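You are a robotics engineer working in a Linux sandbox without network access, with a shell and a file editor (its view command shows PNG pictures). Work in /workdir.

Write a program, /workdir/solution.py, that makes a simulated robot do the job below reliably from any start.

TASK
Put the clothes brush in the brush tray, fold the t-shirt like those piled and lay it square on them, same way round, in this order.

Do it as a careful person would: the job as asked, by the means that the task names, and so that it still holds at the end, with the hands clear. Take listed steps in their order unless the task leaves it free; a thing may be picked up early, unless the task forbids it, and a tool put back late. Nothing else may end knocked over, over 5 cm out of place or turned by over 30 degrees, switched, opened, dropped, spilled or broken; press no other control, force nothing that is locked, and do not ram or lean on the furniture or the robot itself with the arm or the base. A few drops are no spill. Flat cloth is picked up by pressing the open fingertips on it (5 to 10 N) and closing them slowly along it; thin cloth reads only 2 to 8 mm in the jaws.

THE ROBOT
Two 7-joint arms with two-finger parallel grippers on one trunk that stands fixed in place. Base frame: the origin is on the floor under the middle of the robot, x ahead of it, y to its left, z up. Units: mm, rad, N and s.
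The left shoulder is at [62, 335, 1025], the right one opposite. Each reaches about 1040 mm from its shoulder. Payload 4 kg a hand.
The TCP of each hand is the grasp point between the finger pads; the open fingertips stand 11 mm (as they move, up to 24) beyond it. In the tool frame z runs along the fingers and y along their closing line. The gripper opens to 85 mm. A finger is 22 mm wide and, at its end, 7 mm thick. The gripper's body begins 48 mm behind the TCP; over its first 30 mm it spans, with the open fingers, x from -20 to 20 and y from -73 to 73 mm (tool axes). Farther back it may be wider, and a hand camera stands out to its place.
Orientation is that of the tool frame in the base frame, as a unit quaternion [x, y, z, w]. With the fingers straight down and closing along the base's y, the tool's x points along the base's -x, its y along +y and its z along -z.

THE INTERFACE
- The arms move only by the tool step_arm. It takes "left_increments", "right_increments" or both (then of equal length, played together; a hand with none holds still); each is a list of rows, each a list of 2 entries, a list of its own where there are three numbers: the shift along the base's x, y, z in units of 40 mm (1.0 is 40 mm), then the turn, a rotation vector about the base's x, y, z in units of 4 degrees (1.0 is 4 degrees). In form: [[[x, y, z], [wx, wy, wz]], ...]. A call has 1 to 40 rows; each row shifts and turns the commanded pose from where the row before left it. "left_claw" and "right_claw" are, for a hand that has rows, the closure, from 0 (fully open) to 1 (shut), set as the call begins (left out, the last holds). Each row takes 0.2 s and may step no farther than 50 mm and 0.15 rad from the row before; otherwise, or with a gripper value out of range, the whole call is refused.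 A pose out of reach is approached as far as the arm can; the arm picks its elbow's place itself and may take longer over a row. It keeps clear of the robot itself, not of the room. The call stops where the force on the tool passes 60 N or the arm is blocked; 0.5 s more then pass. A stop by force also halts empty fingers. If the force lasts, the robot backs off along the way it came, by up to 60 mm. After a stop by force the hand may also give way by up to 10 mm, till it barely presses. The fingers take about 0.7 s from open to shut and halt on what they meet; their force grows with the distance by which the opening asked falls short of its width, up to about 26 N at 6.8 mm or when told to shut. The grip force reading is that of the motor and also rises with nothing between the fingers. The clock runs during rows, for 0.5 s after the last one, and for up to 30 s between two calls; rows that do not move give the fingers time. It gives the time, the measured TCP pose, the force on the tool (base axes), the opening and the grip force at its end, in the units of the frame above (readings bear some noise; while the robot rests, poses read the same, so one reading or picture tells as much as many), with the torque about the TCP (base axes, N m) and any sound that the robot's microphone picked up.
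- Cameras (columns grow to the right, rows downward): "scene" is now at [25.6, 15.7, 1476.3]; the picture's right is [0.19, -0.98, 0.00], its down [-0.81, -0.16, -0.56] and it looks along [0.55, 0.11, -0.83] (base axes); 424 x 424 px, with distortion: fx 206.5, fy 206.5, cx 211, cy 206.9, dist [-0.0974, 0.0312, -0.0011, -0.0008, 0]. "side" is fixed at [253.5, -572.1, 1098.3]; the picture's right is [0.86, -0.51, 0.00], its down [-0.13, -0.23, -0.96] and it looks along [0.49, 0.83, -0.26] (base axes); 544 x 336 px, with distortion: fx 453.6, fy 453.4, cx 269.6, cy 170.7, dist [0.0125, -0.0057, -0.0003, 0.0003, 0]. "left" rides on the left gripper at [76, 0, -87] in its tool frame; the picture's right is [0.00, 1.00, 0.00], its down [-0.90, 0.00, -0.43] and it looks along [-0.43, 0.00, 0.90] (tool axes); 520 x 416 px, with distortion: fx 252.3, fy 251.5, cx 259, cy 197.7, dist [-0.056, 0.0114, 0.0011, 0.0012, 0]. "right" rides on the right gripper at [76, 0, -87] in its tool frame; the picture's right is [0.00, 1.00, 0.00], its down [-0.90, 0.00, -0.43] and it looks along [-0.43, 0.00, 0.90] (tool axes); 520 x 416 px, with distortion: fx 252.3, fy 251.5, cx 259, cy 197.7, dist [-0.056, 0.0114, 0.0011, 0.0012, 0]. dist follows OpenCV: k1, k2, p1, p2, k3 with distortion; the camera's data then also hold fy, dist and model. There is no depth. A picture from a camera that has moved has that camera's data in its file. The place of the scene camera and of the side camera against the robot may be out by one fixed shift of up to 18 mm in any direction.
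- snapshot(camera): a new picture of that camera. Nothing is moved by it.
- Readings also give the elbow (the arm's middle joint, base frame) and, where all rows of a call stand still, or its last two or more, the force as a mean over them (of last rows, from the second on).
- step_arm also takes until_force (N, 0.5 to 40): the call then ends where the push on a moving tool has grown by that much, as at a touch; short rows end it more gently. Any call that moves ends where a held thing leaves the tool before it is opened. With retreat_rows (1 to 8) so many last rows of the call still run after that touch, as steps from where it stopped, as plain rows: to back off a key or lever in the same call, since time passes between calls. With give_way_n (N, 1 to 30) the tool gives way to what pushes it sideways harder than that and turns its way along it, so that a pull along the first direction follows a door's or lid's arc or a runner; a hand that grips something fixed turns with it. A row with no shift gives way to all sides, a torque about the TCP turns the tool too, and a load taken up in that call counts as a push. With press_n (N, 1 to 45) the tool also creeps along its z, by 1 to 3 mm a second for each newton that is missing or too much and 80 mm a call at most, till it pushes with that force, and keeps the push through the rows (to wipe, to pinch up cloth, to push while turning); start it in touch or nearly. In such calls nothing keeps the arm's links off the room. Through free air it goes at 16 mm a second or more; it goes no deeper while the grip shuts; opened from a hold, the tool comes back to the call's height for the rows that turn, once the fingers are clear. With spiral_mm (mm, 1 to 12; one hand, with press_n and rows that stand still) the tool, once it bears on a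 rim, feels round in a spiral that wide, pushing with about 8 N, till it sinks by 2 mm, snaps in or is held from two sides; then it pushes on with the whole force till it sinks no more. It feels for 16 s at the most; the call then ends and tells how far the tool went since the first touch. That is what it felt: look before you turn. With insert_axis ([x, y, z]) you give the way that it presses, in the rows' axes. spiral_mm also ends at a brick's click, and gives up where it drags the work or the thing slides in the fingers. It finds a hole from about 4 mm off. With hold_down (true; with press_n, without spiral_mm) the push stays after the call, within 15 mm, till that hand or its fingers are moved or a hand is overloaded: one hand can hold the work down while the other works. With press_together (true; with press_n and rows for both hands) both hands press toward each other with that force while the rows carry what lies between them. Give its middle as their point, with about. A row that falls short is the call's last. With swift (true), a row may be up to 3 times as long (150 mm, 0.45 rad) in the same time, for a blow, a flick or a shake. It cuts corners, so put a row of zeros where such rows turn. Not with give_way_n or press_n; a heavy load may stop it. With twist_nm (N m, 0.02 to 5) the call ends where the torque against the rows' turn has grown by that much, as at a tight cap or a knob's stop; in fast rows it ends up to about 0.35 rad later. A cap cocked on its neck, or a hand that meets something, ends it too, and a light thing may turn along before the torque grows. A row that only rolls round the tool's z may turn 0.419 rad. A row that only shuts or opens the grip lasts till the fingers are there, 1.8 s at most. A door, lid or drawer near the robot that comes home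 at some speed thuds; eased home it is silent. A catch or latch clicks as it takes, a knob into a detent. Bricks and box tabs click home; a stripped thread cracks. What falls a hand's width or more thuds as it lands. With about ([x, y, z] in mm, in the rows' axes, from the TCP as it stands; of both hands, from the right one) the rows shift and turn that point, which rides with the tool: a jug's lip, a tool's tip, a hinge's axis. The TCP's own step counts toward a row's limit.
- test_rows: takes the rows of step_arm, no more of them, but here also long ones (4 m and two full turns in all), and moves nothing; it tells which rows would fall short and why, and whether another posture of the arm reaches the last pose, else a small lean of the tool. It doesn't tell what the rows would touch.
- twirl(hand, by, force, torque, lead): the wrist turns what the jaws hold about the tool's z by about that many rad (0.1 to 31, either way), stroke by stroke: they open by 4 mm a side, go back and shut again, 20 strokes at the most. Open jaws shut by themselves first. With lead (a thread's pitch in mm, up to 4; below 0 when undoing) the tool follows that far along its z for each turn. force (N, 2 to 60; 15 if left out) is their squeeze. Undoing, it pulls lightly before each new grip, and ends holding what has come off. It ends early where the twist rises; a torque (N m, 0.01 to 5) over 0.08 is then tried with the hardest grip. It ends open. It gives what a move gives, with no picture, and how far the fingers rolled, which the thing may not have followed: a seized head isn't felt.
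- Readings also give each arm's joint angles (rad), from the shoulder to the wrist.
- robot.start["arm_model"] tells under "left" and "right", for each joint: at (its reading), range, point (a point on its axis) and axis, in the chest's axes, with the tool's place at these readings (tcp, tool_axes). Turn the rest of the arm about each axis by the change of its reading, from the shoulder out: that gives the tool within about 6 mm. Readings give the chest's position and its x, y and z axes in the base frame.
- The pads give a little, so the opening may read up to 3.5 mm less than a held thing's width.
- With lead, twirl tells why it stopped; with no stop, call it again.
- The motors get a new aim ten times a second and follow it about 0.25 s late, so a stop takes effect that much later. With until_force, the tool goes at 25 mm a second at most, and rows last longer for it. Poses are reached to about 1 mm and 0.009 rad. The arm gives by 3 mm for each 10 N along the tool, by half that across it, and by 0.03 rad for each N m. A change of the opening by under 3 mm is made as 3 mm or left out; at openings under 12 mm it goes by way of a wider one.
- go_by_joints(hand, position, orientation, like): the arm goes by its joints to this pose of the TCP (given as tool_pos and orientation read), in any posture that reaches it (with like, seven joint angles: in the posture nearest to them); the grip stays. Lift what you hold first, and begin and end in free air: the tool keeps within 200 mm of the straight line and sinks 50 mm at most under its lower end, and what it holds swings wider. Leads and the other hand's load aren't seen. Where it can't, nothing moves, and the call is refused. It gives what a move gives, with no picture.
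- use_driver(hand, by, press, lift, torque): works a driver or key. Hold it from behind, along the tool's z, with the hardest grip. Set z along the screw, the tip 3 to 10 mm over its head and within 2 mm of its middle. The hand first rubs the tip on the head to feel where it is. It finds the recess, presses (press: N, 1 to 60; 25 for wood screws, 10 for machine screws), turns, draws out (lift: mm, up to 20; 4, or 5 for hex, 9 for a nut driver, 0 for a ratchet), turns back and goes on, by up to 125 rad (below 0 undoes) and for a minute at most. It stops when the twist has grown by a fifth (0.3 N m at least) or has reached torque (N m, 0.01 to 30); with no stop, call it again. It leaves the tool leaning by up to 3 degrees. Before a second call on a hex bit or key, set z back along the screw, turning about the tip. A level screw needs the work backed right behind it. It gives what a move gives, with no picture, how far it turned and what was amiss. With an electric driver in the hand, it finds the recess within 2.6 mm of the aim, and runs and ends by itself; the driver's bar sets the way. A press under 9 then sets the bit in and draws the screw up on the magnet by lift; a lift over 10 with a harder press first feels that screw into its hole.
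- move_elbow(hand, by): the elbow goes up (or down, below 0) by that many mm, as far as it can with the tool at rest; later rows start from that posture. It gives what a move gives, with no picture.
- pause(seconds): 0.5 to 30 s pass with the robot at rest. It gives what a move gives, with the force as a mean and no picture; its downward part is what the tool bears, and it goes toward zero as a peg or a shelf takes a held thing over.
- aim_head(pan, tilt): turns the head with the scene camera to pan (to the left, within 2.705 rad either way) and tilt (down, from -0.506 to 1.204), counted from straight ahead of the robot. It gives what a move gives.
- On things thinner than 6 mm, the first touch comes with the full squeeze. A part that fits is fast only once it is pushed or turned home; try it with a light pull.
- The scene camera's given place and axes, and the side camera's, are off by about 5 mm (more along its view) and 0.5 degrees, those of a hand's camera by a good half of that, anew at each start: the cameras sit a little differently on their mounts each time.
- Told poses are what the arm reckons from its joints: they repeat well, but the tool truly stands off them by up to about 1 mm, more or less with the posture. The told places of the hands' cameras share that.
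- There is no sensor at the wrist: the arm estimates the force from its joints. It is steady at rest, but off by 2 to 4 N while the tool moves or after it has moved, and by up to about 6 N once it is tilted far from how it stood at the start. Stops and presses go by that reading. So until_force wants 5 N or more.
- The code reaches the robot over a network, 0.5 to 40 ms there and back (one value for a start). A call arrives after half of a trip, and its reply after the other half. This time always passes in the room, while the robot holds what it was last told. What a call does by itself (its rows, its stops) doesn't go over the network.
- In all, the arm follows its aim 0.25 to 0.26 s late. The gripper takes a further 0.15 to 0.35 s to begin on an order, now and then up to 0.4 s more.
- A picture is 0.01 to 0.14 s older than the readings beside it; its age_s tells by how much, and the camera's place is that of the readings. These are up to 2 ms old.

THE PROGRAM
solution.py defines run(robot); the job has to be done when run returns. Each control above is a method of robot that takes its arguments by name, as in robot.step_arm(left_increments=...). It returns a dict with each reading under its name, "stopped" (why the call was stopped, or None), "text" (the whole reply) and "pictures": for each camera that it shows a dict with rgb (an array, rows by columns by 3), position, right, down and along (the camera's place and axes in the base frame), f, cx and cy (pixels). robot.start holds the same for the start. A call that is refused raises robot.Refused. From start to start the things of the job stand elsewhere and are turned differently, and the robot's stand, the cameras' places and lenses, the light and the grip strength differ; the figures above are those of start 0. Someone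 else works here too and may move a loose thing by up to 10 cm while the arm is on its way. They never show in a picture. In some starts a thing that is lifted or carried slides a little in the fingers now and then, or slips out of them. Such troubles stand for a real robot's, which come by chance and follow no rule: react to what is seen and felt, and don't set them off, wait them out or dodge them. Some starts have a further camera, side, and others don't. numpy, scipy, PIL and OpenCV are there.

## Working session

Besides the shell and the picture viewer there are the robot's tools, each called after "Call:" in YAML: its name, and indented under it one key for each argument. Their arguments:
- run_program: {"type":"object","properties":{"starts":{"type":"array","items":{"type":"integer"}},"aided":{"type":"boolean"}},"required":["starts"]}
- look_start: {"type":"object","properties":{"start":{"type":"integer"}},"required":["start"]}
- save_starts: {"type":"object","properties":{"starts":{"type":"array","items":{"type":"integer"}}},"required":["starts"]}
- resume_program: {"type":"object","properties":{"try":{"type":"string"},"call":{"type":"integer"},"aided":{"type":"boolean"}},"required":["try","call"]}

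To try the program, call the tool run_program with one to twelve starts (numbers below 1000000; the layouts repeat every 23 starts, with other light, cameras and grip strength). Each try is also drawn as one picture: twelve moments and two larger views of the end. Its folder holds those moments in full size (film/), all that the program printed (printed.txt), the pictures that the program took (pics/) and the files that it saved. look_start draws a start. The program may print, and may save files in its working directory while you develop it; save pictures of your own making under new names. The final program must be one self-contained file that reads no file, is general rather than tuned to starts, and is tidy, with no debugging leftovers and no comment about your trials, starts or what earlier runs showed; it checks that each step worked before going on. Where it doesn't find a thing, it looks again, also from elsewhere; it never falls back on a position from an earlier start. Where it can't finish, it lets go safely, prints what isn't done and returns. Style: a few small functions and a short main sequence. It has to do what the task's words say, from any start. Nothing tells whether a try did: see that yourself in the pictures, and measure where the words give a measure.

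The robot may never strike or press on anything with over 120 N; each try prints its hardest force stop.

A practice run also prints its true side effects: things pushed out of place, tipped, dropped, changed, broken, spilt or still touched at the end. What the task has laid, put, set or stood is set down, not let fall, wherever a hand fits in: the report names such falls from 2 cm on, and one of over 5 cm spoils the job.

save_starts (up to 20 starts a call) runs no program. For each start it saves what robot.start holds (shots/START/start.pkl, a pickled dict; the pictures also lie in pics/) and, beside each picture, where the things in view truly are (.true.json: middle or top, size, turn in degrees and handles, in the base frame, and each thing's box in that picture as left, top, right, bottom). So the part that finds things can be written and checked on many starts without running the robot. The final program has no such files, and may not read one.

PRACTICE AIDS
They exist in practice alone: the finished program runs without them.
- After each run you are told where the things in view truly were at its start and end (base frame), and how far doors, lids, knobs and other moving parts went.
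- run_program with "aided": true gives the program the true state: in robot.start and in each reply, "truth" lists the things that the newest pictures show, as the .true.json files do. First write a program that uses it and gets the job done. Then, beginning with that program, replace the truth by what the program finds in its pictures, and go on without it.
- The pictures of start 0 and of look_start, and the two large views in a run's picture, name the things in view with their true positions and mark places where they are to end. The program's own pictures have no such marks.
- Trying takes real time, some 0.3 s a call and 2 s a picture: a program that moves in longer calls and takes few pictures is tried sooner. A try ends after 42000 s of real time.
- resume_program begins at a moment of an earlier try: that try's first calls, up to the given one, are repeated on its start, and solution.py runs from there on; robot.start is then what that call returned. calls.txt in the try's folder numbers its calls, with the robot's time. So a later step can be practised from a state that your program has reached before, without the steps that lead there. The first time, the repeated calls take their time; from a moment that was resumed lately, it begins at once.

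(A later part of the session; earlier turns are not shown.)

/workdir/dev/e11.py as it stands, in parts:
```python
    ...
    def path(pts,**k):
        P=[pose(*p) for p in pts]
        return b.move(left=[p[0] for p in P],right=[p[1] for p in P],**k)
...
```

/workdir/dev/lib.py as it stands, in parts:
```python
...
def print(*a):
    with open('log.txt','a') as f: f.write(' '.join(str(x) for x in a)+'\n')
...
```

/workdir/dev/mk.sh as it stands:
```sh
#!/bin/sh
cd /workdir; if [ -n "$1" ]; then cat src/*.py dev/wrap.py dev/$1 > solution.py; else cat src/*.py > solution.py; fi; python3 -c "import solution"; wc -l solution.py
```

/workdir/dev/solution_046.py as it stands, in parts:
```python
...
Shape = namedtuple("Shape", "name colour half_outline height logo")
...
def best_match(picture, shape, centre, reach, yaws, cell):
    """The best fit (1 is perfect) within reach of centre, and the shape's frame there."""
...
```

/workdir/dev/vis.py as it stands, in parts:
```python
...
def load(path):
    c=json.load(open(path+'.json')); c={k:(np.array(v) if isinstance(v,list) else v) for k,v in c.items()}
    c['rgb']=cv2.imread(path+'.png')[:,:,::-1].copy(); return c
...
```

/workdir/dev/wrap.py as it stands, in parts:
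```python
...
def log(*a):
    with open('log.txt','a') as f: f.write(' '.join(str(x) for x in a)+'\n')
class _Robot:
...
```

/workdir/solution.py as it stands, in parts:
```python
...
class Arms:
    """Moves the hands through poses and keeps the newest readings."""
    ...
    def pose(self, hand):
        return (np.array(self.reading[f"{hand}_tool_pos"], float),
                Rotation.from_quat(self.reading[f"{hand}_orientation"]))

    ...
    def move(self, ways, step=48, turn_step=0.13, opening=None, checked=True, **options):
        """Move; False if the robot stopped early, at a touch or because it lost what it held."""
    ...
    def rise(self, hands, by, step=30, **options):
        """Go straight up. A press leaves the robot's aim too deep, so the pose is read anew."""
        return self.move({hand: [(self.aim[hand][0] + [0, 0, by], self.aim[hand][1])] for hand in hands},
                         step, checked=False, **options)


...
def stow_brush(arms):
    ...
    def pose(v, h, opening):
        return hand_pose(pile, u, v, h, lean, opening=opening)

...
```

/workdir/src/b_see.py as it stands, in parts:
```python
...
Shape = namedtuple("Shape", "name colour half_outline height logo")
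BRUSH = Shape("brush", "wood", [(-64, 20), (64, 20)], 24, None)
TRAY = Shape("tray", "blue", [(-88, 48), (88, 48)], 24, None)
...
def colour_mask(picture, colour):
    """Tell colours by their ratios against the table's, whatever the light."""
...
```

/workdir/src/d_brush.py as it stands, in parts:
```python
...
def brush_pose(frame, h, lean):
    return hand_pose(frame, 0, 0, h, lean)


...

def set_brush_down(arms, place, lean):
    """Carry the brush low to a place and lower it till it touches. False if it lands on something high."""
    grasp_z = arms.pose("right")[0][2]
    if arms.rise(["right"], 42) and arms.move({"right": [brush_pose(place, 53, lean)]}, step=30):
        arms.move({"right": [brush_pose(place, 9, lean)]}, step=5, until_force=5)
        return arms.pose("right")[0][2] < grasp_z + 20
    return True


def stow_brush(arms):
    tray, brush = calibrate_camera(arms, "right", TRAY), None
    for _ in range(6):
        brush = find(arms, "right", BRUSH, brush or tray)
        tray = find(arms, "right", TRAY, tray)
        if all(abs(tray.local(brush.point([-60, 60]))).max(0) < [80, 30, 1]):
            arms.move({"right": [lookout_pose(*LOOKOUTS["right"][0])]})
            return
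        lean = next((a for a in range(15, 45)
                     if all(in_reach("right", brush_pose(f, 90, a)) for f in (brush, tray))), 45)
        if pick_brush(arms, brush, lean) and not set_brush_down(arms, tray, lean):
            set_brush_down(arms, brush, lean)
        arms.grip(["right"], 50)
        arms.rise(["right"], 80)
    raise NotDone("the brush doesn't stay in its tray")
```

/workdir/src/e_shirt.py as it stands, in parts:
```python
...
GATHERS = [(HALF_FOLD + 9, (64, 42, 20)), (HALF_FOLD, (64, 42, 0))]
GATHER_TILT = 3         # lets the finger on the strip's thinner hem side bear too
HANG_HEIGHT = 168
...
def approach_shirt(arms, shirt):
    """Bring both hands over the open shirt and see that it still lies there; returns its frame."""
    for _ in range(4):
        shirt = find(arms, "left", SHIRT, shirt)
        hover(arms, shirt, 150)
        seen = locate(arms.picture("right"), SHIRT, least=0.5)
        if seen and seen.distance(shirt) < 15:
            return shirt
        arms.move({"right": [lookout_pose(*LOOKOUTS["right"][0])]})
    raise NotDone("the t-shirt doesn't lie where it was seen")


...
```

View /workdir/pics/a.png

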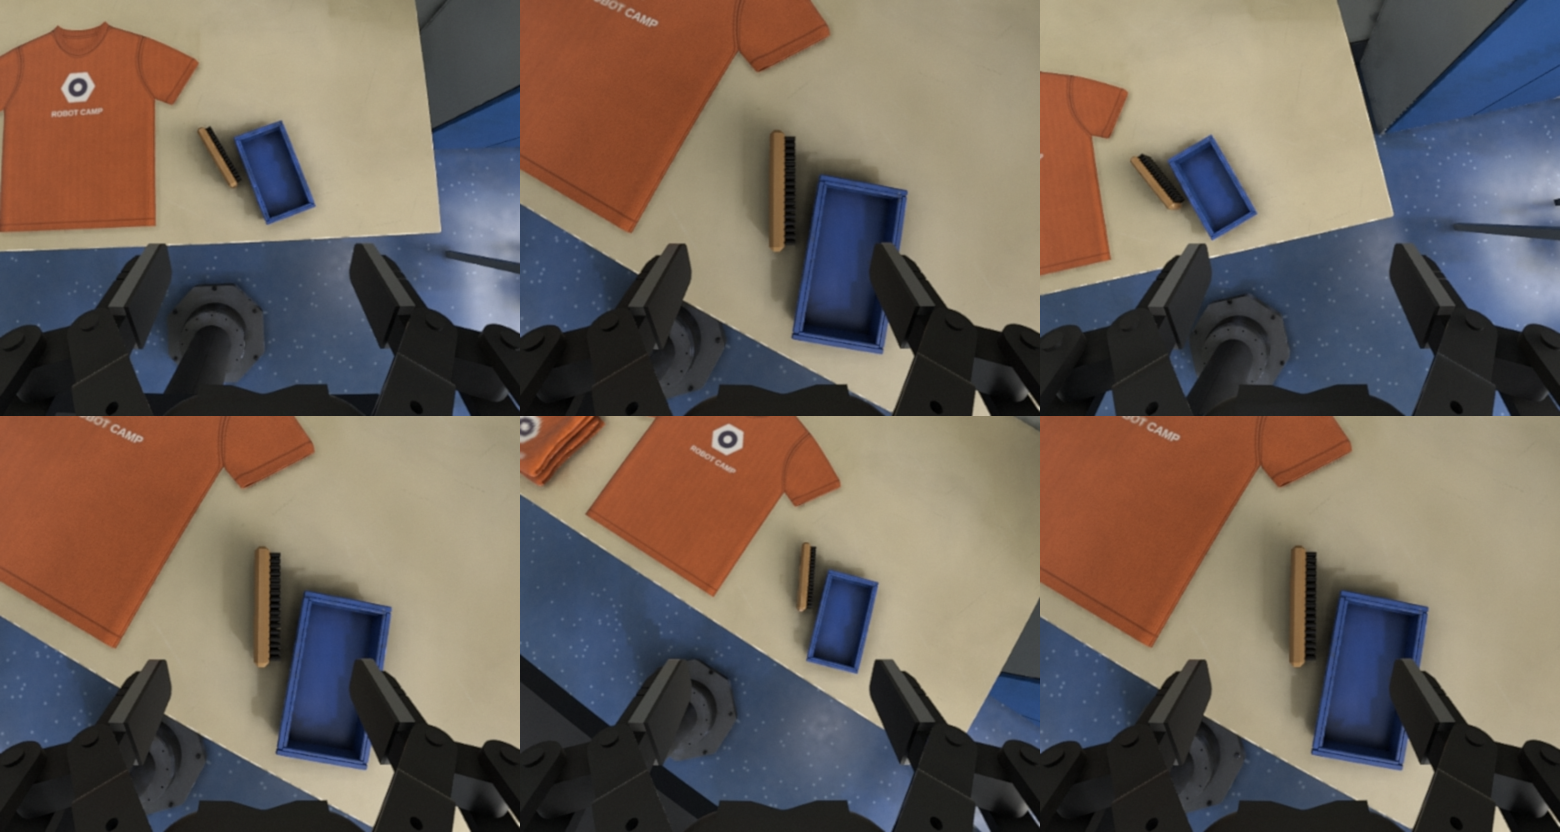

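View /workdir/pics/f.png

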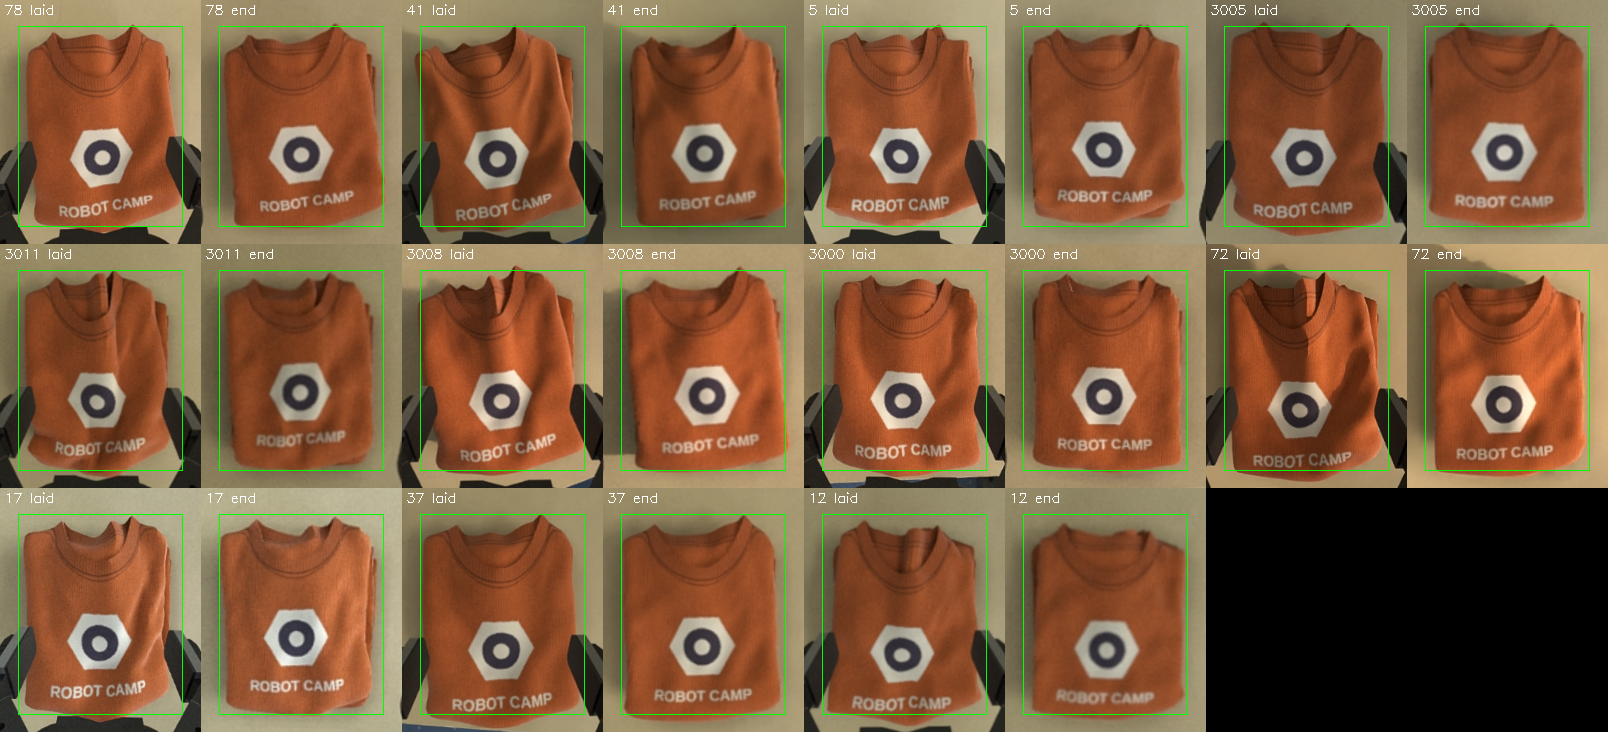

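```bash
cd /workdir && cat > dev/br.py <<'E'
import sys,glob,numpy as np,cv2,re
sys.path.insert(0,'dev'); from vis import *
import solution_046 as S
from multiprocessing import Pool
cv2.setNumThreads(1)
def sc(c,shape):
    _,r=S.best_match(c,shape,(650,200),720,range(-90,90,6),6); s,f=S.best_match(c,shape,r.origin,24,r.yaw+np.arange(-6,6.1,.5),1); return '%.2f %s %.1f'%(s,f.origin[:2].round().astype(int).tolist(),f.yaw)
SH=[S.Shape('b','wood',[(-64,w),(64,w)],24,None) for w in (20,16,13)]
def job(f):
    c=load(f[:-4]); return f[5:]+' | '+' | '.join(sc(c,s) for s in SH)
F=sorted(glob.glob('runs/057_start3006/pics/*_right.png'))[-12:]
for d in sorted(glob.glob('runs/046*')):
    R=sorted(glob.glob(d+'/pics/*_right.png')); L=sorted(glob.glob(d+'/pics/*_left.png'))
    F+=[R[6],R[9],R[-1],L[3]]
with Pool(4) as p: print('\n'.join(p.map(job,F)))
E
python3 dev/br.py
```

```text
057_start3006/pics/016_right.png | 0.97 [706, -64] -10.0 | 0.89 [706, -64] -10.0 | 0.81 [706, -64] -13.5
057_start3006/pics/018_right.png | 0.99 [707, -63] -11.5 | 0.98 [707, -63] -12.5 | 0.93 [707, -63] -13.5
057_start3006/pics/020_right.png | 0.96 [706, -65] -10.0 | 0.89 [706, -65] -10.0 | 0.81 [706, -64] -13.5
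057_start3006/pics/023_right.png | 0.99 [706, -63] -11.5 | 0.97 [706, -63] -10.0 | 0.91 [706, -63] -13.5
057_start3006/pics/034_right.png | 0.69 [667, -122] 30.0 | 0.84 [667, -122] 30.5 | 0.93 [667, -122] 29.0
057_start3006/pics/036_right.png | 0.61 [665, -124] 31.0 | 0.78 [666, -123] 30.5 | 0.90 [664, -124] 29.0
057_start3006/pics/039_right.png | 0.66 [667, -121] 31.0 | 0.82 [666, -121] 30.5 | 0.93 [666, -121] 29.0
057_start3006/pics/041_right.png | 0.62 [665, -123] 31.0 | 0.79 [665, -123] 30.5 | 0.90 [665, -123] 29.0
057_start3006/pics/043_right.png | 0.66 [665, -116] 31.0 | 0.82 [665, -116] 30.5 | 0.92 [665, -116] 30.0
057_start3006/pics/046_right.png | 0.61 [665, -124] 31.0 | 0.78 [665, -123] 30.5 | 0.90 [664, -124] 29.0
057_start3006/pics/048_right.png | 0.68 [667, -122] 31.0 | 0.84 [667, -122] 30.5 | 0.94 [667, -122] 29.0
057_start3006/pics/050_right.png | 0.62 [664, -123] 31.0 | 0.78 [664, -123] 30.5 | 0.90 [664, -123] 29.0
046_start3000/pics/018_right.png | 0.97 [692, 132] -9.5 | 0.96 [692, 131] -10.0 | 0.91 [692, 131] -9.0
046_start3000/pics/036_right.png | 0.66 [672, -50] 43.0 | 0.67 [668, -48] 35.5 | 0.70 [666, -48] 36.0
046_start3000/pics/096_right.png | 0.99 [669, -56] 46.5 | 0.97 [669, -56] 47.5 | 0.91 [669, -56] 47.0
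046_start3000/pics/047_left.png | 0.20 [608, 250] 0.5 | 0.21 [606, 253] 1.5 | 0.22 [606, 256] 2.0
046_start3001/pics/018_right.png | 0.98 [672, -97] -4.0 | 0.98 [672, -97] -4.5 | 0.94 [672, -97] -5.5
046_start3001/pics/024_right.png | 0.99 [671, -102] -3.5 | 0.97 [671, -102] -3.5 | 0.91 [671, -102] -3.5
046_start3001/pics/097_right.png | 0.44 [681, -219] -23.0 | 0.55 [650, 647] -8.5 | 0.67 [607, 652] -5.0
046_start3001/pics/048_left.png | 0.20 [267, 532] 75.5 | 0.21 [269, 526] 75.5 | 0.22 [227, 356] 75.0
046_start3002/pics/018_right.png | 0.99 [677, -51] 8.5 | 0.98 [677, -51] 8.0 | 0.92 [677, -51] 9.0
046_start3002/pics/035_right.png | 0.98 [702, -206] 37.0 | 0.99 [702, -205] 39.5 | 0.95 [702, -205] 38.0
046_start3002/pics/094_right.png | 0.62 [686, -208] 36.5 | 0.69 [690, -203] 40.0 | 0.73 [686, -205] 40.5
046_start3002/pics/047_left.png | 0.20 [308, 848] -91.0 | 0.21 [312, 848] -91.5 | 0.22 [315, 871] -92.0
046_start3003/pics/017_right.png | 0.97 [623, 6] 12.0 | 0.94 [622, 5] 13.5 | 0.88 [623, 5] 13.5
046_start3003/pics/035_right.png | 0.99 [637, -179] -13.5 | 0.96 [636, -179] -13.5 | 0.90 [637, -179] -14.5
046_start3003/pics/094_right.png | 0.99 [634, -177] -13.0 | 0.96 [634, -178] -13.5 | 0.89 [634, -178] -13.5
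046_start3003/pics/047_left.png | 0.20 [416, 241] -14.5 | 0.21 [417, 244] -13.0 | 0.22 [337, 670] 79.5
046_start3004/pics/018_right.png | 0.98 [688, -88] 12.0 | 0.96 [688, -88] 13.5 | 0.90 [688, -88] 13.5
046_start3004/pics/026_right.png | 0.98 [690, -86] 12.0 | 0.98 [689, -86] 13.5 | 0.94 [690, -86] 13.5
046_start3004/pics/099_right.png | 0.43 [866, 575] 67.0 | 0.53 [867, 577] 68.5 | 0.59 [868, 578] 69.0
046_start3004/pics/050_left.png | 0.20 [854, 75] -1.5 | 0.21 [855, 78] -2.0 | 0.22 [856, 81] -1.5
046_start3005/pics/018_right.png | 0.97 [587, 33] -9.5 | 0.96 [587, 33] -10.0 | 0.91 [587, 33] -9.0
046_start3005/pics/035_right.png | 0.99 [627, -153] 23.5 | 0.96 [628, -153] 24.0 | 0.89 [628, -153] 24.0
046_start3005/pics/096_right.png | 0.98 [632, -151] 23.0 | 0.98 [631, -151] 22.0 | 0.94 [631, -151] 20.5
046_start3005/pics/047_left.png | 0.20 [811, 214] 14.5 | 0.21 [809, 217] 14.5 | 0.21 [778, 212] 14.0
046_start3006/pics/017_right.png | 0.99 [707, -63] -12.5 | 0.98 [706, -63] -12.5 | 0.93 [707, -63] -13.5
046_start3006/pics/034_right.png | 0.69 [640, -230] 18.5 | 0.72 [638, -226] 12.5 | 0.75 [637, -226] 11.5
046_start3006/pics/095_right.png | 0.71 [667, -219] 21.5 | 0.71 [666, -219] 20.5 | 0.67 [667, -219] 20.5
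046_start3006/pics/046_left.png | 0.20 [273, 632] -91.0 | 0.21 [276, 604] -91.5 | 0.22 [279, 609] -92.0
046_start3007/pics/017_right.png | 0.99 [654, -91] 1.5 | 0.98 [654, -91] 2.0 | 0.92 [654, -91] 3.0
046_start3007/pics/034_right.png | 0.97 [659, -215] -8.5 | 0.95 [659, -215] -10.0 | 0.89 [659, -215] -11.0
046_start3007/pics/095_right.png | 0.93 [652, -212] -9.5 | 0.95 [652, -212] -12.0 | 0.92 [652, -212] -13.5
046_start3007/pics/046_left.png | 0.20 [373, 784] 75.5 | 0.21 [989, 366] 75.5 | 0.22 [336, 621] 74.0
046_start3008/pics/018_right.png | 0.99 [625, -30] -8.5 | 0.97 [625, -30] -8.0 | 0.91 [625, -30] -9.0
046_start3008/pics/035_right.png | 0.98 [635, -177] 40.0 | 0.99 [635, -177] 39.5 | 0.94 [635, -177] 38.0
046_start3008/pics/095_right.png | 0.90 [643, -167] 40.0 | 0.90 [641, -167] 37.5 | 0.86 [641, -167] 37.0
046_start3008/pics/047_left.png | 0.20 [728, 97] -26.5 | 0.21 [416, 255] -24.5 | 0.22 [298, 574] 66.5
046_start3009/pics/018_right.png | 0.92 [661, -68] 6.5 | 0.87 [661, -69] 8.0 | 0.81 [661, -70] 5.5
046_start3009/pics/025_right.png | 0.95 [662, -66] 7.5 | 0.94 [662, -66] 6.0 | 0.89 [662, -67] 5.5
046_start3009/pics/098_right.png | 0.47 [742, 650] -47.0 | 0.56 [743, 649] -50.0 | 0.63 [744, 648] -53.5
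046_start3009/pics/049_left.png | 0.20 [421, 904] 36.5 | 0.21 [361, 856] 35.5 | 0.22 [431, 903] 36.5
046_start3010/pics/017_right.png | 0.99 [597, -5] 9.5 | 0.98 [597, -5] 10.0 | 0.92 [597, -5] 11.0
046_start3010/pics/034_right.png | 0.99 [679, -140] 16.0 | 0.95 [679, -139] 17.0 | 0.87 [679, -139] 14.5
046_start3010/pics/097_right.png | 0.97 [673, -137] 17.0 | 0.96 [672, -137] 17.0 | 0.92 [673, -136] 20.5
046_start3010/pics/046_left.png | 0.20 [784, 158] 0.5 | 0.21 [784, 162] 0.5 | 0.22 [752, 164] 0.5
046_start3011/pics/017_right.png | 0.99 [677, -88] -1.0 | 0.97 [677, -88] -1.0 | 0.91 [677, -88] -1.0
046_start3011/pics/034_right.png | 0.99 [683, -228] -5.5 | 0.94 [683, -228] -6.5 | 0.86 [683, -228] -6.5
046_start3011/pics/093_right.png | 0.78 [668, -226] -8.5 | 0.78 [664, -226] -5.5 | 0.76 [670, -227] -11.0
046_start3011/pics/046_left.png | 0.20 [729, 135] 0.5 | 0.21 [720, 138] 1.5 | 0.22 [725, 141] 2.0
```

```bash
cd /workdir && for s in brush tray t-shirt pile "folded strip"; do echo "== $s"; grep -H "see $s " runs/03[3-9]*/log.txt runs/04[0-8]*/log.txt runs/057*/log.txt | grep -v 057_start3006 | sed "s/log.txt:  see $s//" | sort -k2 -n | head -12 | cut -c6-90; done; python3 - <<'E'
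import sys,cv2,numpy as np
sys.path.insert(0,'dev'); from vis import *; import solution_046 as S
rows=[]
for f in ('046_start3000/pics/036_right','046_start3006/pics/034_right','046_start3002/pics/035_right'):
    c=load('runs/'+f); m=S.colour_mask(c,'wood'); rows.append(np.vstack([c['rgb'][...,::-1],np.dstack([m*255]*3).astype(np.uint8)]))
cv2.imwrite('pics/a.png',np.hstack(rows))
E
```

```text
== brush
034_start19/ 0.23 [673. -84.] 18.0 err [  7. -17.] 11.0
036_start19/ 0.29 [720. -35.] 86.0 err [59.6 25.9] 79.0
033_start19/ 0.3 [719. -36.] 86.0 err [58.5 25.1] 79.0
039_start19/ 0.3 [719. -36.] 86.0 err [58.5 25.1] 79.0
039_start42/ 0.32 [668. -80.] 14.5 err [  2.5 -12.4] 7.5
036_start42/ 0.34 [667. -80.] 14.5 err [  1.5 -12.3] 7.5
033_start42/ 0.35 [668. -79.] 14.5 err [  2.6 -11.4] 7.5
040_start9/ 0.35 [576. -41.] 4.0 err [ -2.3 -10.2] 8.0
043_start88/ 0.36 [666. -75.] 13.5 err [ 1.1 -7.2] 6.5
036_start65/ 0.4 [667. -76.] 13.5 err [ 2.  -8.3] 6.5
048_start78/ 0.4 [565. -38.] -8.5 err [-13.5  -8. ] -4.5
033_start65/ 0.41 [667. -76.] 13.5 err [ 2.  -8.3] 6.5
== tray
033_start57/ 0.81 [ 716. -230.] -19.5 err [-0.4  4.1] -0.5
036_start57/ 0.88 [ 717. -232.] -19.5 err [0.9 0.3] -0.5
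048_start3009/ 0.9 [ 718. -276.] -31.5 err [-1.7 -1. ] -1.5
033_start31/ 0.91 [ 660. -200.] -19.5 err [ 1.3 -0.6] 0.5
036_start31/ 0.91 [ 660. -200.] -19.5 err [ 1.3 -0.6] 0.5
036_start42/ 0.91 [ 719. -278.] -30.0 err [ 0.1 -2.2] 0.0
042_start64/ 0.91 [ 632. -175.] 39.0 err [ 0.8 -0.6] 0.0
048_start3001/ 0.91 [ 714. -235.] -19.0 err [-0.6 -1.3] 0.0
039_start31/ 0.92 [ 660. -200.] -19.0 err [ 1.3 -0.6] 1.0
041_start56/ 0.92 [667. -58.] 46.0 err [ 0.6 -2.1] -1.0
042_start44/ 0.92 [ 684. -226.] -6.0 err [ 2.1 -0.8] -1.0
057_start72/ 0.92 [ 722. -218.] 22.0 err [-1.8  0.8] -1.0
== t-shirt
042_start17/ 0.54 [519. 166.] 1.0 err [-6.  -2.5] 1.2
041_start17/ 0.56 [521. 169.] 1.5 err [-3.5 -0.5] 1.0
048_start3001/ 0.62 [522. 119.] 7.0 err [1.8 2.3] 0.3
034_start15/ 0.64 [534. 246.] -1.0 err [1.  2.5] -0.3
043_start76/ 0.65 [532. 208.] 2.0 err [2.7 4.4] -0.2
048_start72/ 0.65 [529. 161.] 9.0 err [1.8 1.7] -0.1
033_start11/ 0.66 [521. 117.] 7.0 err [0.6 0.4] 0.3
033_start31/ 0.66 [505. 187.] 5.0 err [2.6 0.8] 0.2
036_start11/ 0.66 [520. 117.] 7.0 err [-0.4  0.6] 0.3
036_start31/ 0.66 [505. 187.] 5.0 err [2.6 0.8] 0.2
039_start31/ 0.66 [505. 187.] 5.0 err [2.6 0.8] 0.2
042_start16/ 0.66 [526. 171.] 2.5 err [1.1 2. ] -0.1
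== pile
040_start37/ 0.68 [656. 519.] 3.5 err [-2.2 -2.9] -0.5
039_start56/ 0.69 [567. 696.] 7.0 err [4.1 0.5] 0.0
040_start56/ 0.69 [567. 695.] 7.0 err [ 4.  -0.5] 0.0
041_start56/ 0.69 [567. 696.] 7.0 err [4.1 0.5] 0.0
042_start56/ 0.69 [568. 695.] 7.0 err [ 5.  -0.6] 0.0
034_start0/ 0.7 [543. 632.] -2.5 err [5. 1.] -2.5
034_start0/ 0.7 [548. 631.] 3.5 err [10.  0.] 3.5
034_start15/ 0.7 [720. 651.] 23.5 err [6.4 3. ] 3.5
043_start71/ 0.71 [645. 634.] 14.5 err [-0.3 -1. ] -2.5
057_start3000/ 0.71 [568. 693.] 6.5 err [ 4.7 -2.6] -0.5
057_start3005/ 0.71 [714. 646.] 19.0 err [-0.9  0.3] -1.0
039_start46/ 0.72 [538. 630.] -2.5 err [ 0. -1.] -2.5
== folded strip
036_start14/ 0.82 [585. -44.] 62.0 err [-33.2  17.9] -1.0
036_start8/ 0.84 [575. -12.] 67.0 err [ -6.4 -17.2] -0.6
042_start17/ 0.86 [590. -29.] 64.5 err [-2.8  9.7] -3.7
036_start31/ 0.87 [566.  -2.] 67.0 err [ -3.5 -22.9] 1.0
034_start65/ 0.88 [597. -71.] 70.5 err [ -4.6 -18.1] 0.3
033_start19/ 0.89 [584. -69.] 68.5 err [-4.3 -5.8] -1.9
033_start60/ 0.89 [567. -47.] 60.5 err [-11.1   7.5] -0.3
036_start37/ 0.89 [573. -48.] 61.0 err [-4.  -1.2] 1.6
036_start57/ 0.89 [583. -63.] 67.5 err [-5.3  1. ] 0.0
033_start11/ 0.9 [590. -65.] 68.0 err [-8.5  3.5] 0.4
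033_start37/ 0.91 [581. -53.] 63.0 err [-5.6  4.4] -0.0
033_start57/ 0.91 [589. -68.] 69.0 err [-7.5  4. ] 0.4
```

View /workdir/pics/a.png

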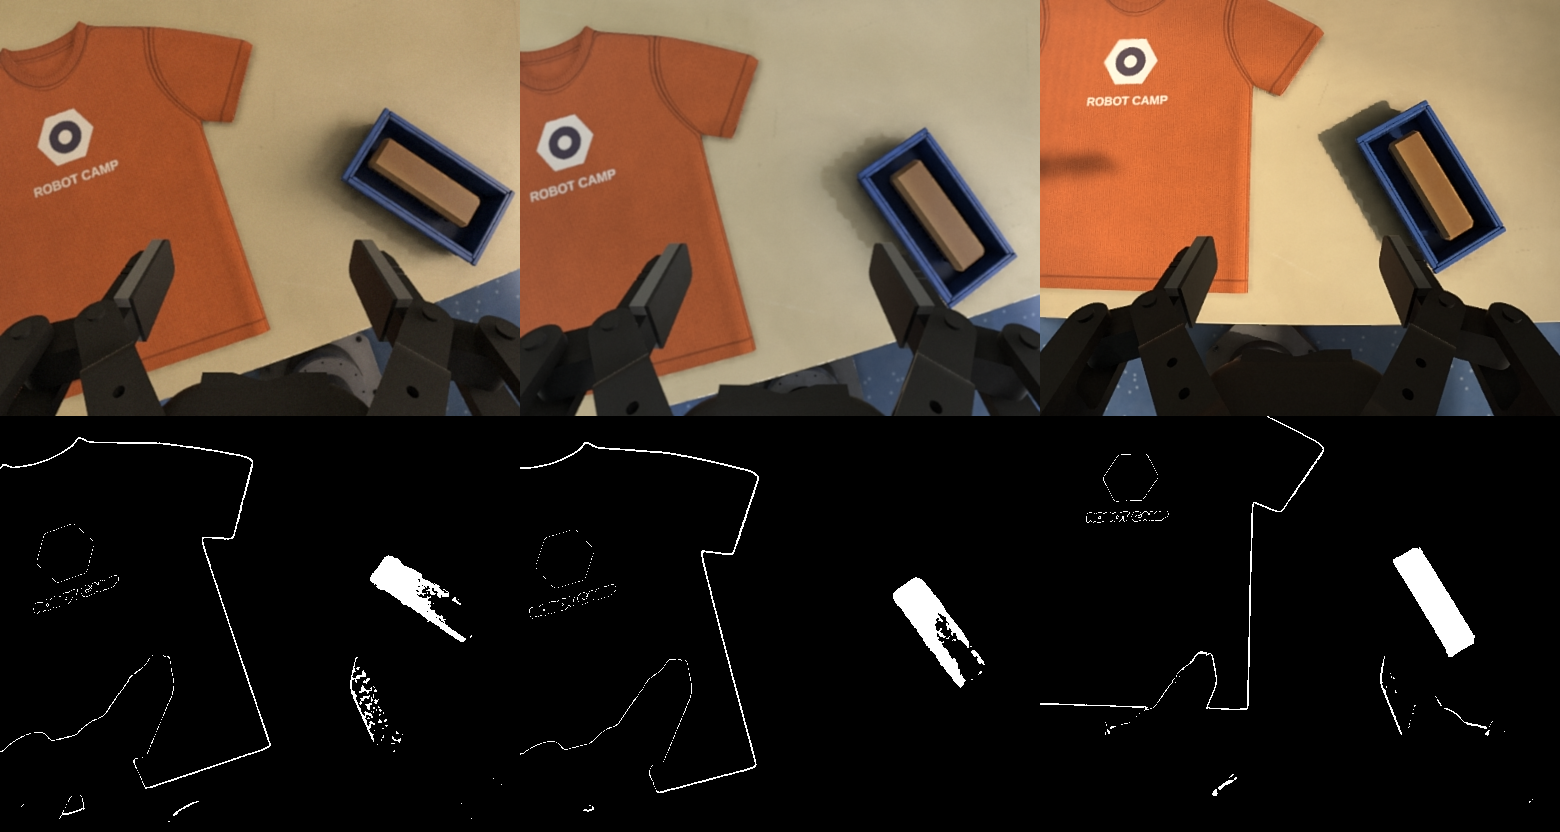

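```bash
cd /workdir && python3 - <<'E'
import glob,re,collections
D=collections.defaultdict(list)
for d in sorted(glob.glob('runs/03[3-9]*')+glob.glob('runs/04[0-38]*')+glob.glob('runs/057*')):
    try: L=open(d+'/log.txt').read().split('\n')
    except: continue
    k=collections.Counter(); tag=None
    for i,l in enumerate(L):
        if l.startswith('snap'): cam=l.split()[1]; k[cam]+=1; tag=l.split()[-1] if 'look_from' in l else l.split()[3] if len(l.split())>3 else 'run'
        m=re.match(r'  see (.*?) ([01]\.\d+) ',l)
        if m:
            nxt=[x for x in L[i+1:i+6] if x.startswith('  see')]
            last = not(tag=='find' and L[i+1].startswith(('look_from/find','swing')) and nxt and m.group(1) in nxt[0])
            D[(m.group(1),tag,last)].append((float(m.group(2)),d[5:].replace('start',''),cam[0]+str(k[cam])))
for k,v in sorted(D.items()): v.sort(); print(k,len(v),v[:6],v[len(v)//2][0])
E
```

```text
('brush', 'find', False) 298 [(0.23, '034_19', 'r5'), (0.29, '036_19', 'r5'), (0.3, '033_19', 'r5'), (0.3, '039_19', 'r5'), (0.32, '039_42', 'r5'), (0.34, '036_42', 'r5')] 0.98
('brush', 'find', True) 248 [(0.62, '057_3006', 'r16'), (0.93, '034_23', 'r6'), (0.94, '034_0', 'r6'), (0.94, '036_42', 'r7'), (0.94, '039_42', 'r7'), (0.94, '048_3009', 'r7')] 0.99
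('brush', 'pick_brush', True) 128 [(0.95, '033_42', 'r9'), (0.95, '034_23', 'r8'), (0.95, '036_42', 'r9'), (0.95, '039_42', 'r9'), (0.95, '048_3009', 'r9'), (0.96, '033_19', 'r9')] 0.99
('folded strip', 'find', True) 124 [(0.82, '036_14', 'l7'), (0.84, '036_8', 'l7'), (0.86, '042_17', 'l9'), (0.87, '036_31', 'l7'), (0.88, '034_65', 'l8'), (0.89, '033_19', 'l7')] 0.95
('pile', 'calibrate_camera', True) 238 [(0.9, '033_42', 'l5'), (0.9, '036_42', 'l5'), (0.9, '039_42', 'l5'), (0.9, '042_64', 'l5'), (0.91, '033_42', 'l4'), (0.91, '033_57', 'l5')] 0.93
('pile', 'check_pile', True) 93 [(0.68, '040_37', 'l15'), (0.7, '034_0', 'l11'), (0.7, '034_15', 'l11'), (0.71, '043_71', 'l10'), (0.71, '057_3005', 'l10'), (0.72, '041_17', 'l16')] 0.8
('pile', 'find', False) 119 [(0.69, '039_56', 'l2'), (0.69, '040_56', 'l2'), (0.69, '041_56', 'l2'), (0.69, '042_56', 'l2'), (0.7, '034_0', 'l2'), (0.71, '057_3000', 'l2')] 0.9
('pile', 'find', True) 214 [(0.9, '033_42', 'l3'), (0.9, '036_42', 'l3'), (0.9, '039_42', 'l3'), (0.9, '039_42', 'l7'), (0.92, '033_11', 'l3'), (0.92, '033_57', 'l3')] 0.94
('t-shirt', 'approach_shirt', True) 35 [(0.62, '048_3001', 'r13'), (0.65, '043_76', 'r12'), (0.65, '048_72', 'r12'), (0.66, '043_72', 'r12'), (0.66, '048_3003', 'r12'), (0.66, '057_72', 'r16')] 0.68
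('t-shirt', 'find', True) 121 [(0.67, '042_17', 'l7'), (0.71, '041_17', 'l7'), (0.85, '043_88', 'l6'), (0.87, '033_42', 'l6'), (0.87, '036_42', 'l6'), (0.87, '039_42', 'l6')] 0.9
('t-shirt', 'pinch_side', True) 86 [(0.54, '042_17', 'r13'), (0.56, '041_17', 'r13'), (0.64, '034_15', 'r12'), (0.66, '033_11', 'r12'), (0.66, '033_31', 'r13'), (0.66, '036_11', 'r15')] 0.69
('t-shirt', 'run', True) 119 [(0.91, '043_88', 'l1'), (0.92, '057_3011', 'l1'), (0.94, '033_31', 'l1'), (0.94, '033_42', 'l1'), (0.94, '034_0', 'l1'), (0.94, '036_31', 'l1')] 0.97
('tray', 'calibrate_camera', True) 240 [(0.96, '042_64', 'r3'), (0.97, '039_56', 'r3'), (0.97, '040_56', 'r3'), (0.97, '041_56', 'r3'), (0.97, '042_56', 'r3'), (0.98, '034_15', 'r3')] 0.99
('tray', 'find', False) 120 [(0.98, '033_57', 'r1'), (0.98, '036_57', 'r1'), (0.99, '033_11', 'r1'), (0.99, '033_14', 'r1'), (0.99, '033_19', 'r1'), (0.99, '033_31', 'r1')] 0.99
('tray', 'find', True) 367 [(0.81, '033_57', 'r12'), (0.88, '036_57', 'r15'), (0.9, '048_3009', 'r12'), (0.91, '033_31', 'r12'), (0.91, '036_31', 'r12'), (0.91, '036_42', 'r12')] 0.99
```

```bash
cd /workdir && python3 - <<'E'
p='src/b_see.py'; s=open(p).read()
s=s.replace('BRUSH = Shape("brush", "wood", [(-64, 20), (64, 20)], 24, None)','BRUSH = Shape("brush", "wood", [(-64, 17), (64, 17)], 24, None)     # slim enough to fit it on its side too')
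open(p,'w').write(s)
p='src/e_shirt.py'; s=open(p).read()
s=s.replace('GATHER_TILT = 3 ','GATHER_TILT = 2 ').replace('least=0.5)','least=0.45)')
open(p,'w').write(s)
E
sed -n 20,30p runs/057_start3006/calls.txt
cat src/*.py dev/wrap.py > solution.py; cat >> solution.py <<'E'
def run(robot):
    r=_Robot(robot); arms=Arms(r); stow_brush(arms)
E
```

```text
20 37.5 s step_arm
21 39.4 s step_arm
22 40.3 s step_arm
23 42.0 s step_arm
24 43.3 s step_arm
25 44.4 s step_arm
26 46.7 s step_arm
27 46.7 s snapshot
28 48.6 s step_arm
29 48.6 s snapshot
30 50.2 s step_arm
```

Call:
resume_program:
  try: "057_start3006"
  call: 27
  aided: true

```text
start 3006: the program ran to its end; ended at 81 s after 31 calls; force stops 0; side effects: none; picture: runs/058_start3006/film.png
truly, at the start (base frame, mm): clothes brush middle [708.0, -63.0, 754.0], turned -11.0 degrees; brush tray top [637.0, -230.0, 744.0], turned 21.0 degrees; orange camp t-shirt middle [757.0, 180.0, 742.0], its own corners (two of the hem, then the upper outer ends) [[517.0, 335.0, 742.0], [533.0, 3.0, 742.0], [883.0, -67.0, 743.0], [860.0, 437.0, 743.0]], the middle of its top edge [959.0, 189.0, 742.0], 100% lying open; brush tray middle [637.0, -230.0, 754.0], turned 21.0 degrees; folded camp t-shirt middle [627.0, 537.0, 771.0], turned -91.0 degrees; folded camp t-shirt middle [626.0, 525.0, 750.0], turned -94.0 degrees
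truly, at the end (base frame, mm): clothes brush middle [636.0, -231.0, 764.0], turned 22.0 degrees; brush tray top [639.0, -231.0, 744.0], turned 20.0 degrees; orange camp t-shirt middle [757.0, 180.0, 742.0], its own corners (two of the hem, then the upper outer ends) [[517.0, 335.0, 742.0], [533.0, 3.0, 742.0], [883.0, -67.0, 743.0], [860.0, 437.0, 743.0]], the middle of its top edge [959.0, 189.0, 742.0], 100% lying open; folded camp t-shirt middle [627.0, 537.0, 771.0], turned -91.0 degrees; brush tray middle [639.0, -231.0, 754.0], turned 20.0 degrees; folded camp t-shirt middle [626.0, 525.0, 750.0], turned -94.0 degrees
```

```bash
cd /workdir && dev/mk.sh; cut -c1-200 runs/058_start3006/log.txt | sed -n '13,60p' | grep -v ^snap; python3 - <<'E'
import cv2,glob,numpy as np
R=sorted(glob.glob('runs/058_start3006/pics/*_right.png'))[-4:-1]
cv2.imwrite('pics/a.png',np.hstack([cv2.imread(x) for x in R]))
E
```

```text
606 solution.py
look_from/find t=58.9 wall=57  | r [582.8, -249.5, 930.4] F[-1.4, 0.8, 0.3] w85.2 g0.1 q[-0.2, 0.4, -0.3, 2.0, -0.2, 0.3, 0.4]
  see brush 0.74 [ 664. -117.] 29.5 err [ 1.7 10.6] -1.5
look_from/find t=61.0 wall=60  | r [612.5, -143.6, 931.0] F[-1.8, 0.3, 0.5] w85.2 g0.0 q[0.1, 0.5, -0.2, 1.8, -0.1, 0.4, 0.3]
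  see brush 0.75 [ 666. -122.] 29.5 err [0.9 5.3] -1.5
look_from/find t=62.3 wall=61  | r [582.5, -250.8, 930.7] F[-0.7, -1.5, -1.2] w85.2 g0.2 q[-0.2, 0.4, -0.3, 2.0, -0.2, 0.3, 0.4]
  see tray 0.99 [ 636. -231.] 22.0 err [-1.9  0.7] 1.0
pick_brush/stow_brush t=63.9 wall=63  | r [658.6, -123.3, 853.0] F[-1.1, -0.5, 1.7] w85.2 g0.0 q[0.3, 0.8, -0.1, 1.4, 0.0, 0.7, 0.2]
  see brush 0.73 [ 662. -124.] 29.5 err [-3.6  5.7] -1.5
pick_brush/stow_brush t=65.2 wall=65  | r [659.2, -123.6, 818.0] F[-1.0, -1.4, 0.1] w62.4 g0.2 q[0.3, 0.8, -0.1, 1.4, 0.0, 0.6, 0.2]
pick_brush/stow_brush t=67.7 wall=67 stopped in row 5 (right hand): the force on the tool changed by as much as was asked; the  | r [659.2, -123.6, 779.7] F[-1.7, -0.3, 1.7] w62.4 g0.0 q[0.3, 0.9, -0.
grip/pick_brush t=69.0 wall=68  | r [658.9, -123.6, 780.5] F[-0.2, -1.0, 2.4] w28.1 g35.4 q[0.3, 0.9, -0.1, 1.4, 0.0, 0.6, 0.2]
rise/set_brush_down t=70.7 wall=70  | r [659.6, -122.8, 821.9] F[-1.2, -1.9, -1.9] w28.1 g35.9 q[0.3, 0.8, -0.1, 1.4, 0.0, 0.7, 0.2]
set_brush_down/stow_brush t=72.0 wall=72  | r [629.6, -232.5, 816.4] F[-1.4, -0.1, -1.3] w28.1 g35.6 q[0.1, 0.7, -0.1, 1.6, -0.0, 0.5, 0.3]
set_brush_down/stow_brush t=74.2 wall=74 stopped in row 8 (right hand): the force on the tool changed by as much as was asked; the  | r [629.7, -233.2, 784.6] F[-1.6, -0.7, 0.4] w28.1 g35.6 q[0.1, 0.8
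grip/stow_brush t=75.3 wall=76  | r [629.6, -233.2, 784.6] F[-1.5, -0.4, 0.2] w49.9 g0.1 q[0.1, 0.8, -0.1, 1.7, -0.0, 0.4, 0.3]
rise/stow_brush t=76.4 wall=76  | r [629.4, -233.3, 865.3] F[-2.1, -1.9, -0.1] w49.9 g0.2 q[0.1, 0.7, -0.1, 1.6, -0.0, 0.6, 0.3]
look_from/find t=77.5 wall=77  | r [616.8, -150.7, 930.3] F[0.5, -0.1, -0.1] w84.7 g0.0 q[0.1, 0.5, -0.2, 1.8, -0.1, 0.4, 0.3]
  see brush 0.76 [ 630. -233.] 25.0 err [-6.3  0.4] 3.0
look_from/find t=78.7 wall=79  | r [579.2, -257.4, 930.4] F[-1.3, 0.8, -0.3] w84.7 g0.0 q[-0.3, 0.4, -0.4, 2.0, -0.2, 0.3, 0.5]
  see brush 0.75 [ 633. -226.] 25.0 err [-0.9  5.8] 3.0
look_from/find t=79.6 wall=80  | r [584.4, -252.9, 929.9] F[-0.9, -0.8, 0.0] w84.7 g0.1 q[-0.2, 0.4, -0.3, 2.0, -0.1, 0.3, 0.4]
  see tray 0.96 [ 637. -231.] 22.0 err [-1.9  0.7] 2.0
stow_brush t=81.5 wall=82  | r [528.6, -200.4, 1131.0] F[-1.2, -1.7, -1.2] w84.7 g0.0 q[0.3, 0.1, -0.1, 1.6, 0.2, 1.0, -0.5]
```

View /workdir/pics/a.png

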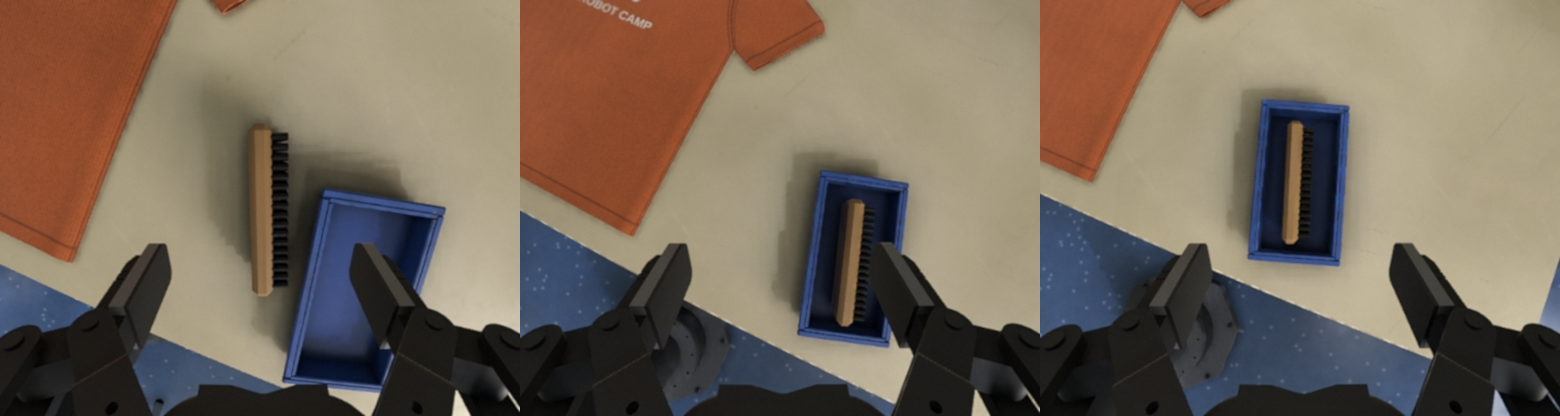

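```bash
cd /workdir && python3 - <<'E'
p='src/d_brush.py'; s=open(p).read()
old=s[s.index('def set_brush_down'):s.index('def stow_brush')]
new='''def set_brush_down(arms, place, lean):
    """Carry the brush low to a place and lower it till it touches. False if it lands on something high."""
    def height():
        return arms.pose("right")[0][2] - brush_pose(place, 0, lean)[0][2]

    grasp = height()
    if arms.rise(["right"], 42) and arms.move({"right": [brush_pose(place, grasp + 42, lean)]}, step=30):
        arms.move({"right": [brush_pose(place, 9, lean)]}, step=5, until_force=5)
        return height() < grasp + 20
    return True


'''
open(p,'w').write(s.replace(old,new))
E
dev/mk.sh; diff dev/solution_046.py solution.py; awk 'length>120' solution.py; cp solution.py dev/solution_059.py
```

```text
609 solution.py
58c58
< BRUSH = Shape("brush", "wood", [(-64, 20), (64, 20)], 24, None)
---
> BRUSH = Shape("brush", "wood", [(-64, 17), (64, 17)], 24, None)     # slim enough to fit it on its side too
136a137,142
> def overhang(picture, pile):
>     """How far cloth reaches out beyond the pile's far edge."""
>     behind = pile.point(np.arange(110, 170)[:, None], np.arange(-100, 101), TOP_HEIGHT)
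>     return np.count_nonzero((top_view(picture, "cloth", behind) > 0).sum(1) > 15)
> 
> 
338,339c344,348
<     grasp_z = arms.pose("right")[0][2]
<     if arms.rise(["right"], 42) and arms.move({"right": [brush_pose(place, 53, lean)]}, step=30):
---
>     def height():
>         return arms.pose("right")[0][2] - brush_pose(place, 0, lean)[0][2]
> 
>     grasp = height()
>     if arms.rise(["right"], 42) and arms.move({"right": [brush_pose(place, grasp + 42, lean)]}, step=30):
341c350
<         return arms.pose("right")[0][2] < grasp_z + 20
---
>         return height() < grasp + 20
373a383
> GATHER_TILT = 2         # lets the finger on the strip's thinner hem side bear too
376a387,389
> # Where the right hand watches the pile from: clear of the left hand's work, and beside the far edge.
> FAR_WATCH = hand_pose(Frame((560, -170), 62), 0, 0, 290, lean=70)
> NEAR_WATCH = hand_pose(Frame((750, 260), 62), 0, 0, 250, lean=55)
411c424
<         seen = locate(arms.picture("right"), SHIRT, least=0.5)
---
>         seen = locate(arms.picture("right"), SHIRT, least=0.45)
443,444c456
<     arms.move({"left": [close_view("left", STRIP, strip, strip.yaw)],
<                "right": [hand_pose(Frame((560, -170), 62), 0, 0, 290, lean=70)]},
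---
>     arms.move({"left": [close_view("left", STRIP, strip, strip.yaw)], "right": [FAR_WATCH]},
462c474
<             position, axes = on_cross_fold(strip.point(u), strip.yaw, 8)
---
>             position, axes = on_cross_fold(strip.point(u), strip.yaw, 8, GATHER_TILT)
485a498,501
> def over_pile(pile, u, h, tilt=50, v=0):
>     return on_cross_fold(pile.point(u, v), pile.yaw, h, tilt)
> 
> 
487c503
<     """Let the strip hang double, draw it onto the pile from behind and let go at the near edge."""
---
>     """Let the strip hang double and draw it onto the pile from behind; returns the pile's frame."""
493,496d508
< 
<     def over_pile(u, h, tilt=50, v=0):
<         return on_cross_fold(pile.point(u, v), pile.yaw, h, tilt)
< 
498,499c510,511
<     carry(arms, {"left": [over_pile(max(u + 40, 150), HANG_HEIGHT, v=0.85 * v)] + [over_pile(175, HANG_HEIGHT)] * 4},
<           step=26, turn_step=0.09)
---
>     around = over_pile(pile, max(u + 40, 150), HANG_HEIGHT, v=0.85 * v)
>     carry(arms, {"left": [around] + [over_pile(pile, 175, HANG_HEIGHT)] * 4}, step=26, turn_step=0.09)
501,502c513,526
<     carry(arms, {"left": [over_pile(*place) for place in PILE_LAY[:-1]]}, step=22)
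<     carry(arms, {"left": [over_pile(*PILE_LAY[-1])]}, step=22)
---
>     for places in (PILE_LAY[:-1], PILE_LAY[-1:]):
>         carry(arms, {"left": [over_pile(pile, *place) for place in places]}, step=22)
>     return pile
> 
> 
> def release_on_pile(arms, pile):
>     """Draw the shirt on by what still hangs over the far edge, and slide the fingers off its fold."""
>     arms.move({"right": [NEAR_WATCH]}, checked=False)
>     further = min(overhang(arms.picture("right"), pile), 25)
>     arms.move({"right": [FAR_WATCH]}, checked=False)
>     u, h = PILE_LAY[-1]
>     if further > 4:
>         u -= further
>         carry(arms, {"left": [over_pile(pile, u, h)]}, step=10)
505,506c529
<     arms.move({"left": [over_pile(-130, 118, 38), over_pile(-100, 180, 15)]}, step=35)
<     return pile
---
>     arms.move({"left": [over_pile(pile, u - 73, 118, 38), over_pile(pile, -100, 180, 15)]}, step=35)
578a602
>         release_on_pile(arms, pile)
```

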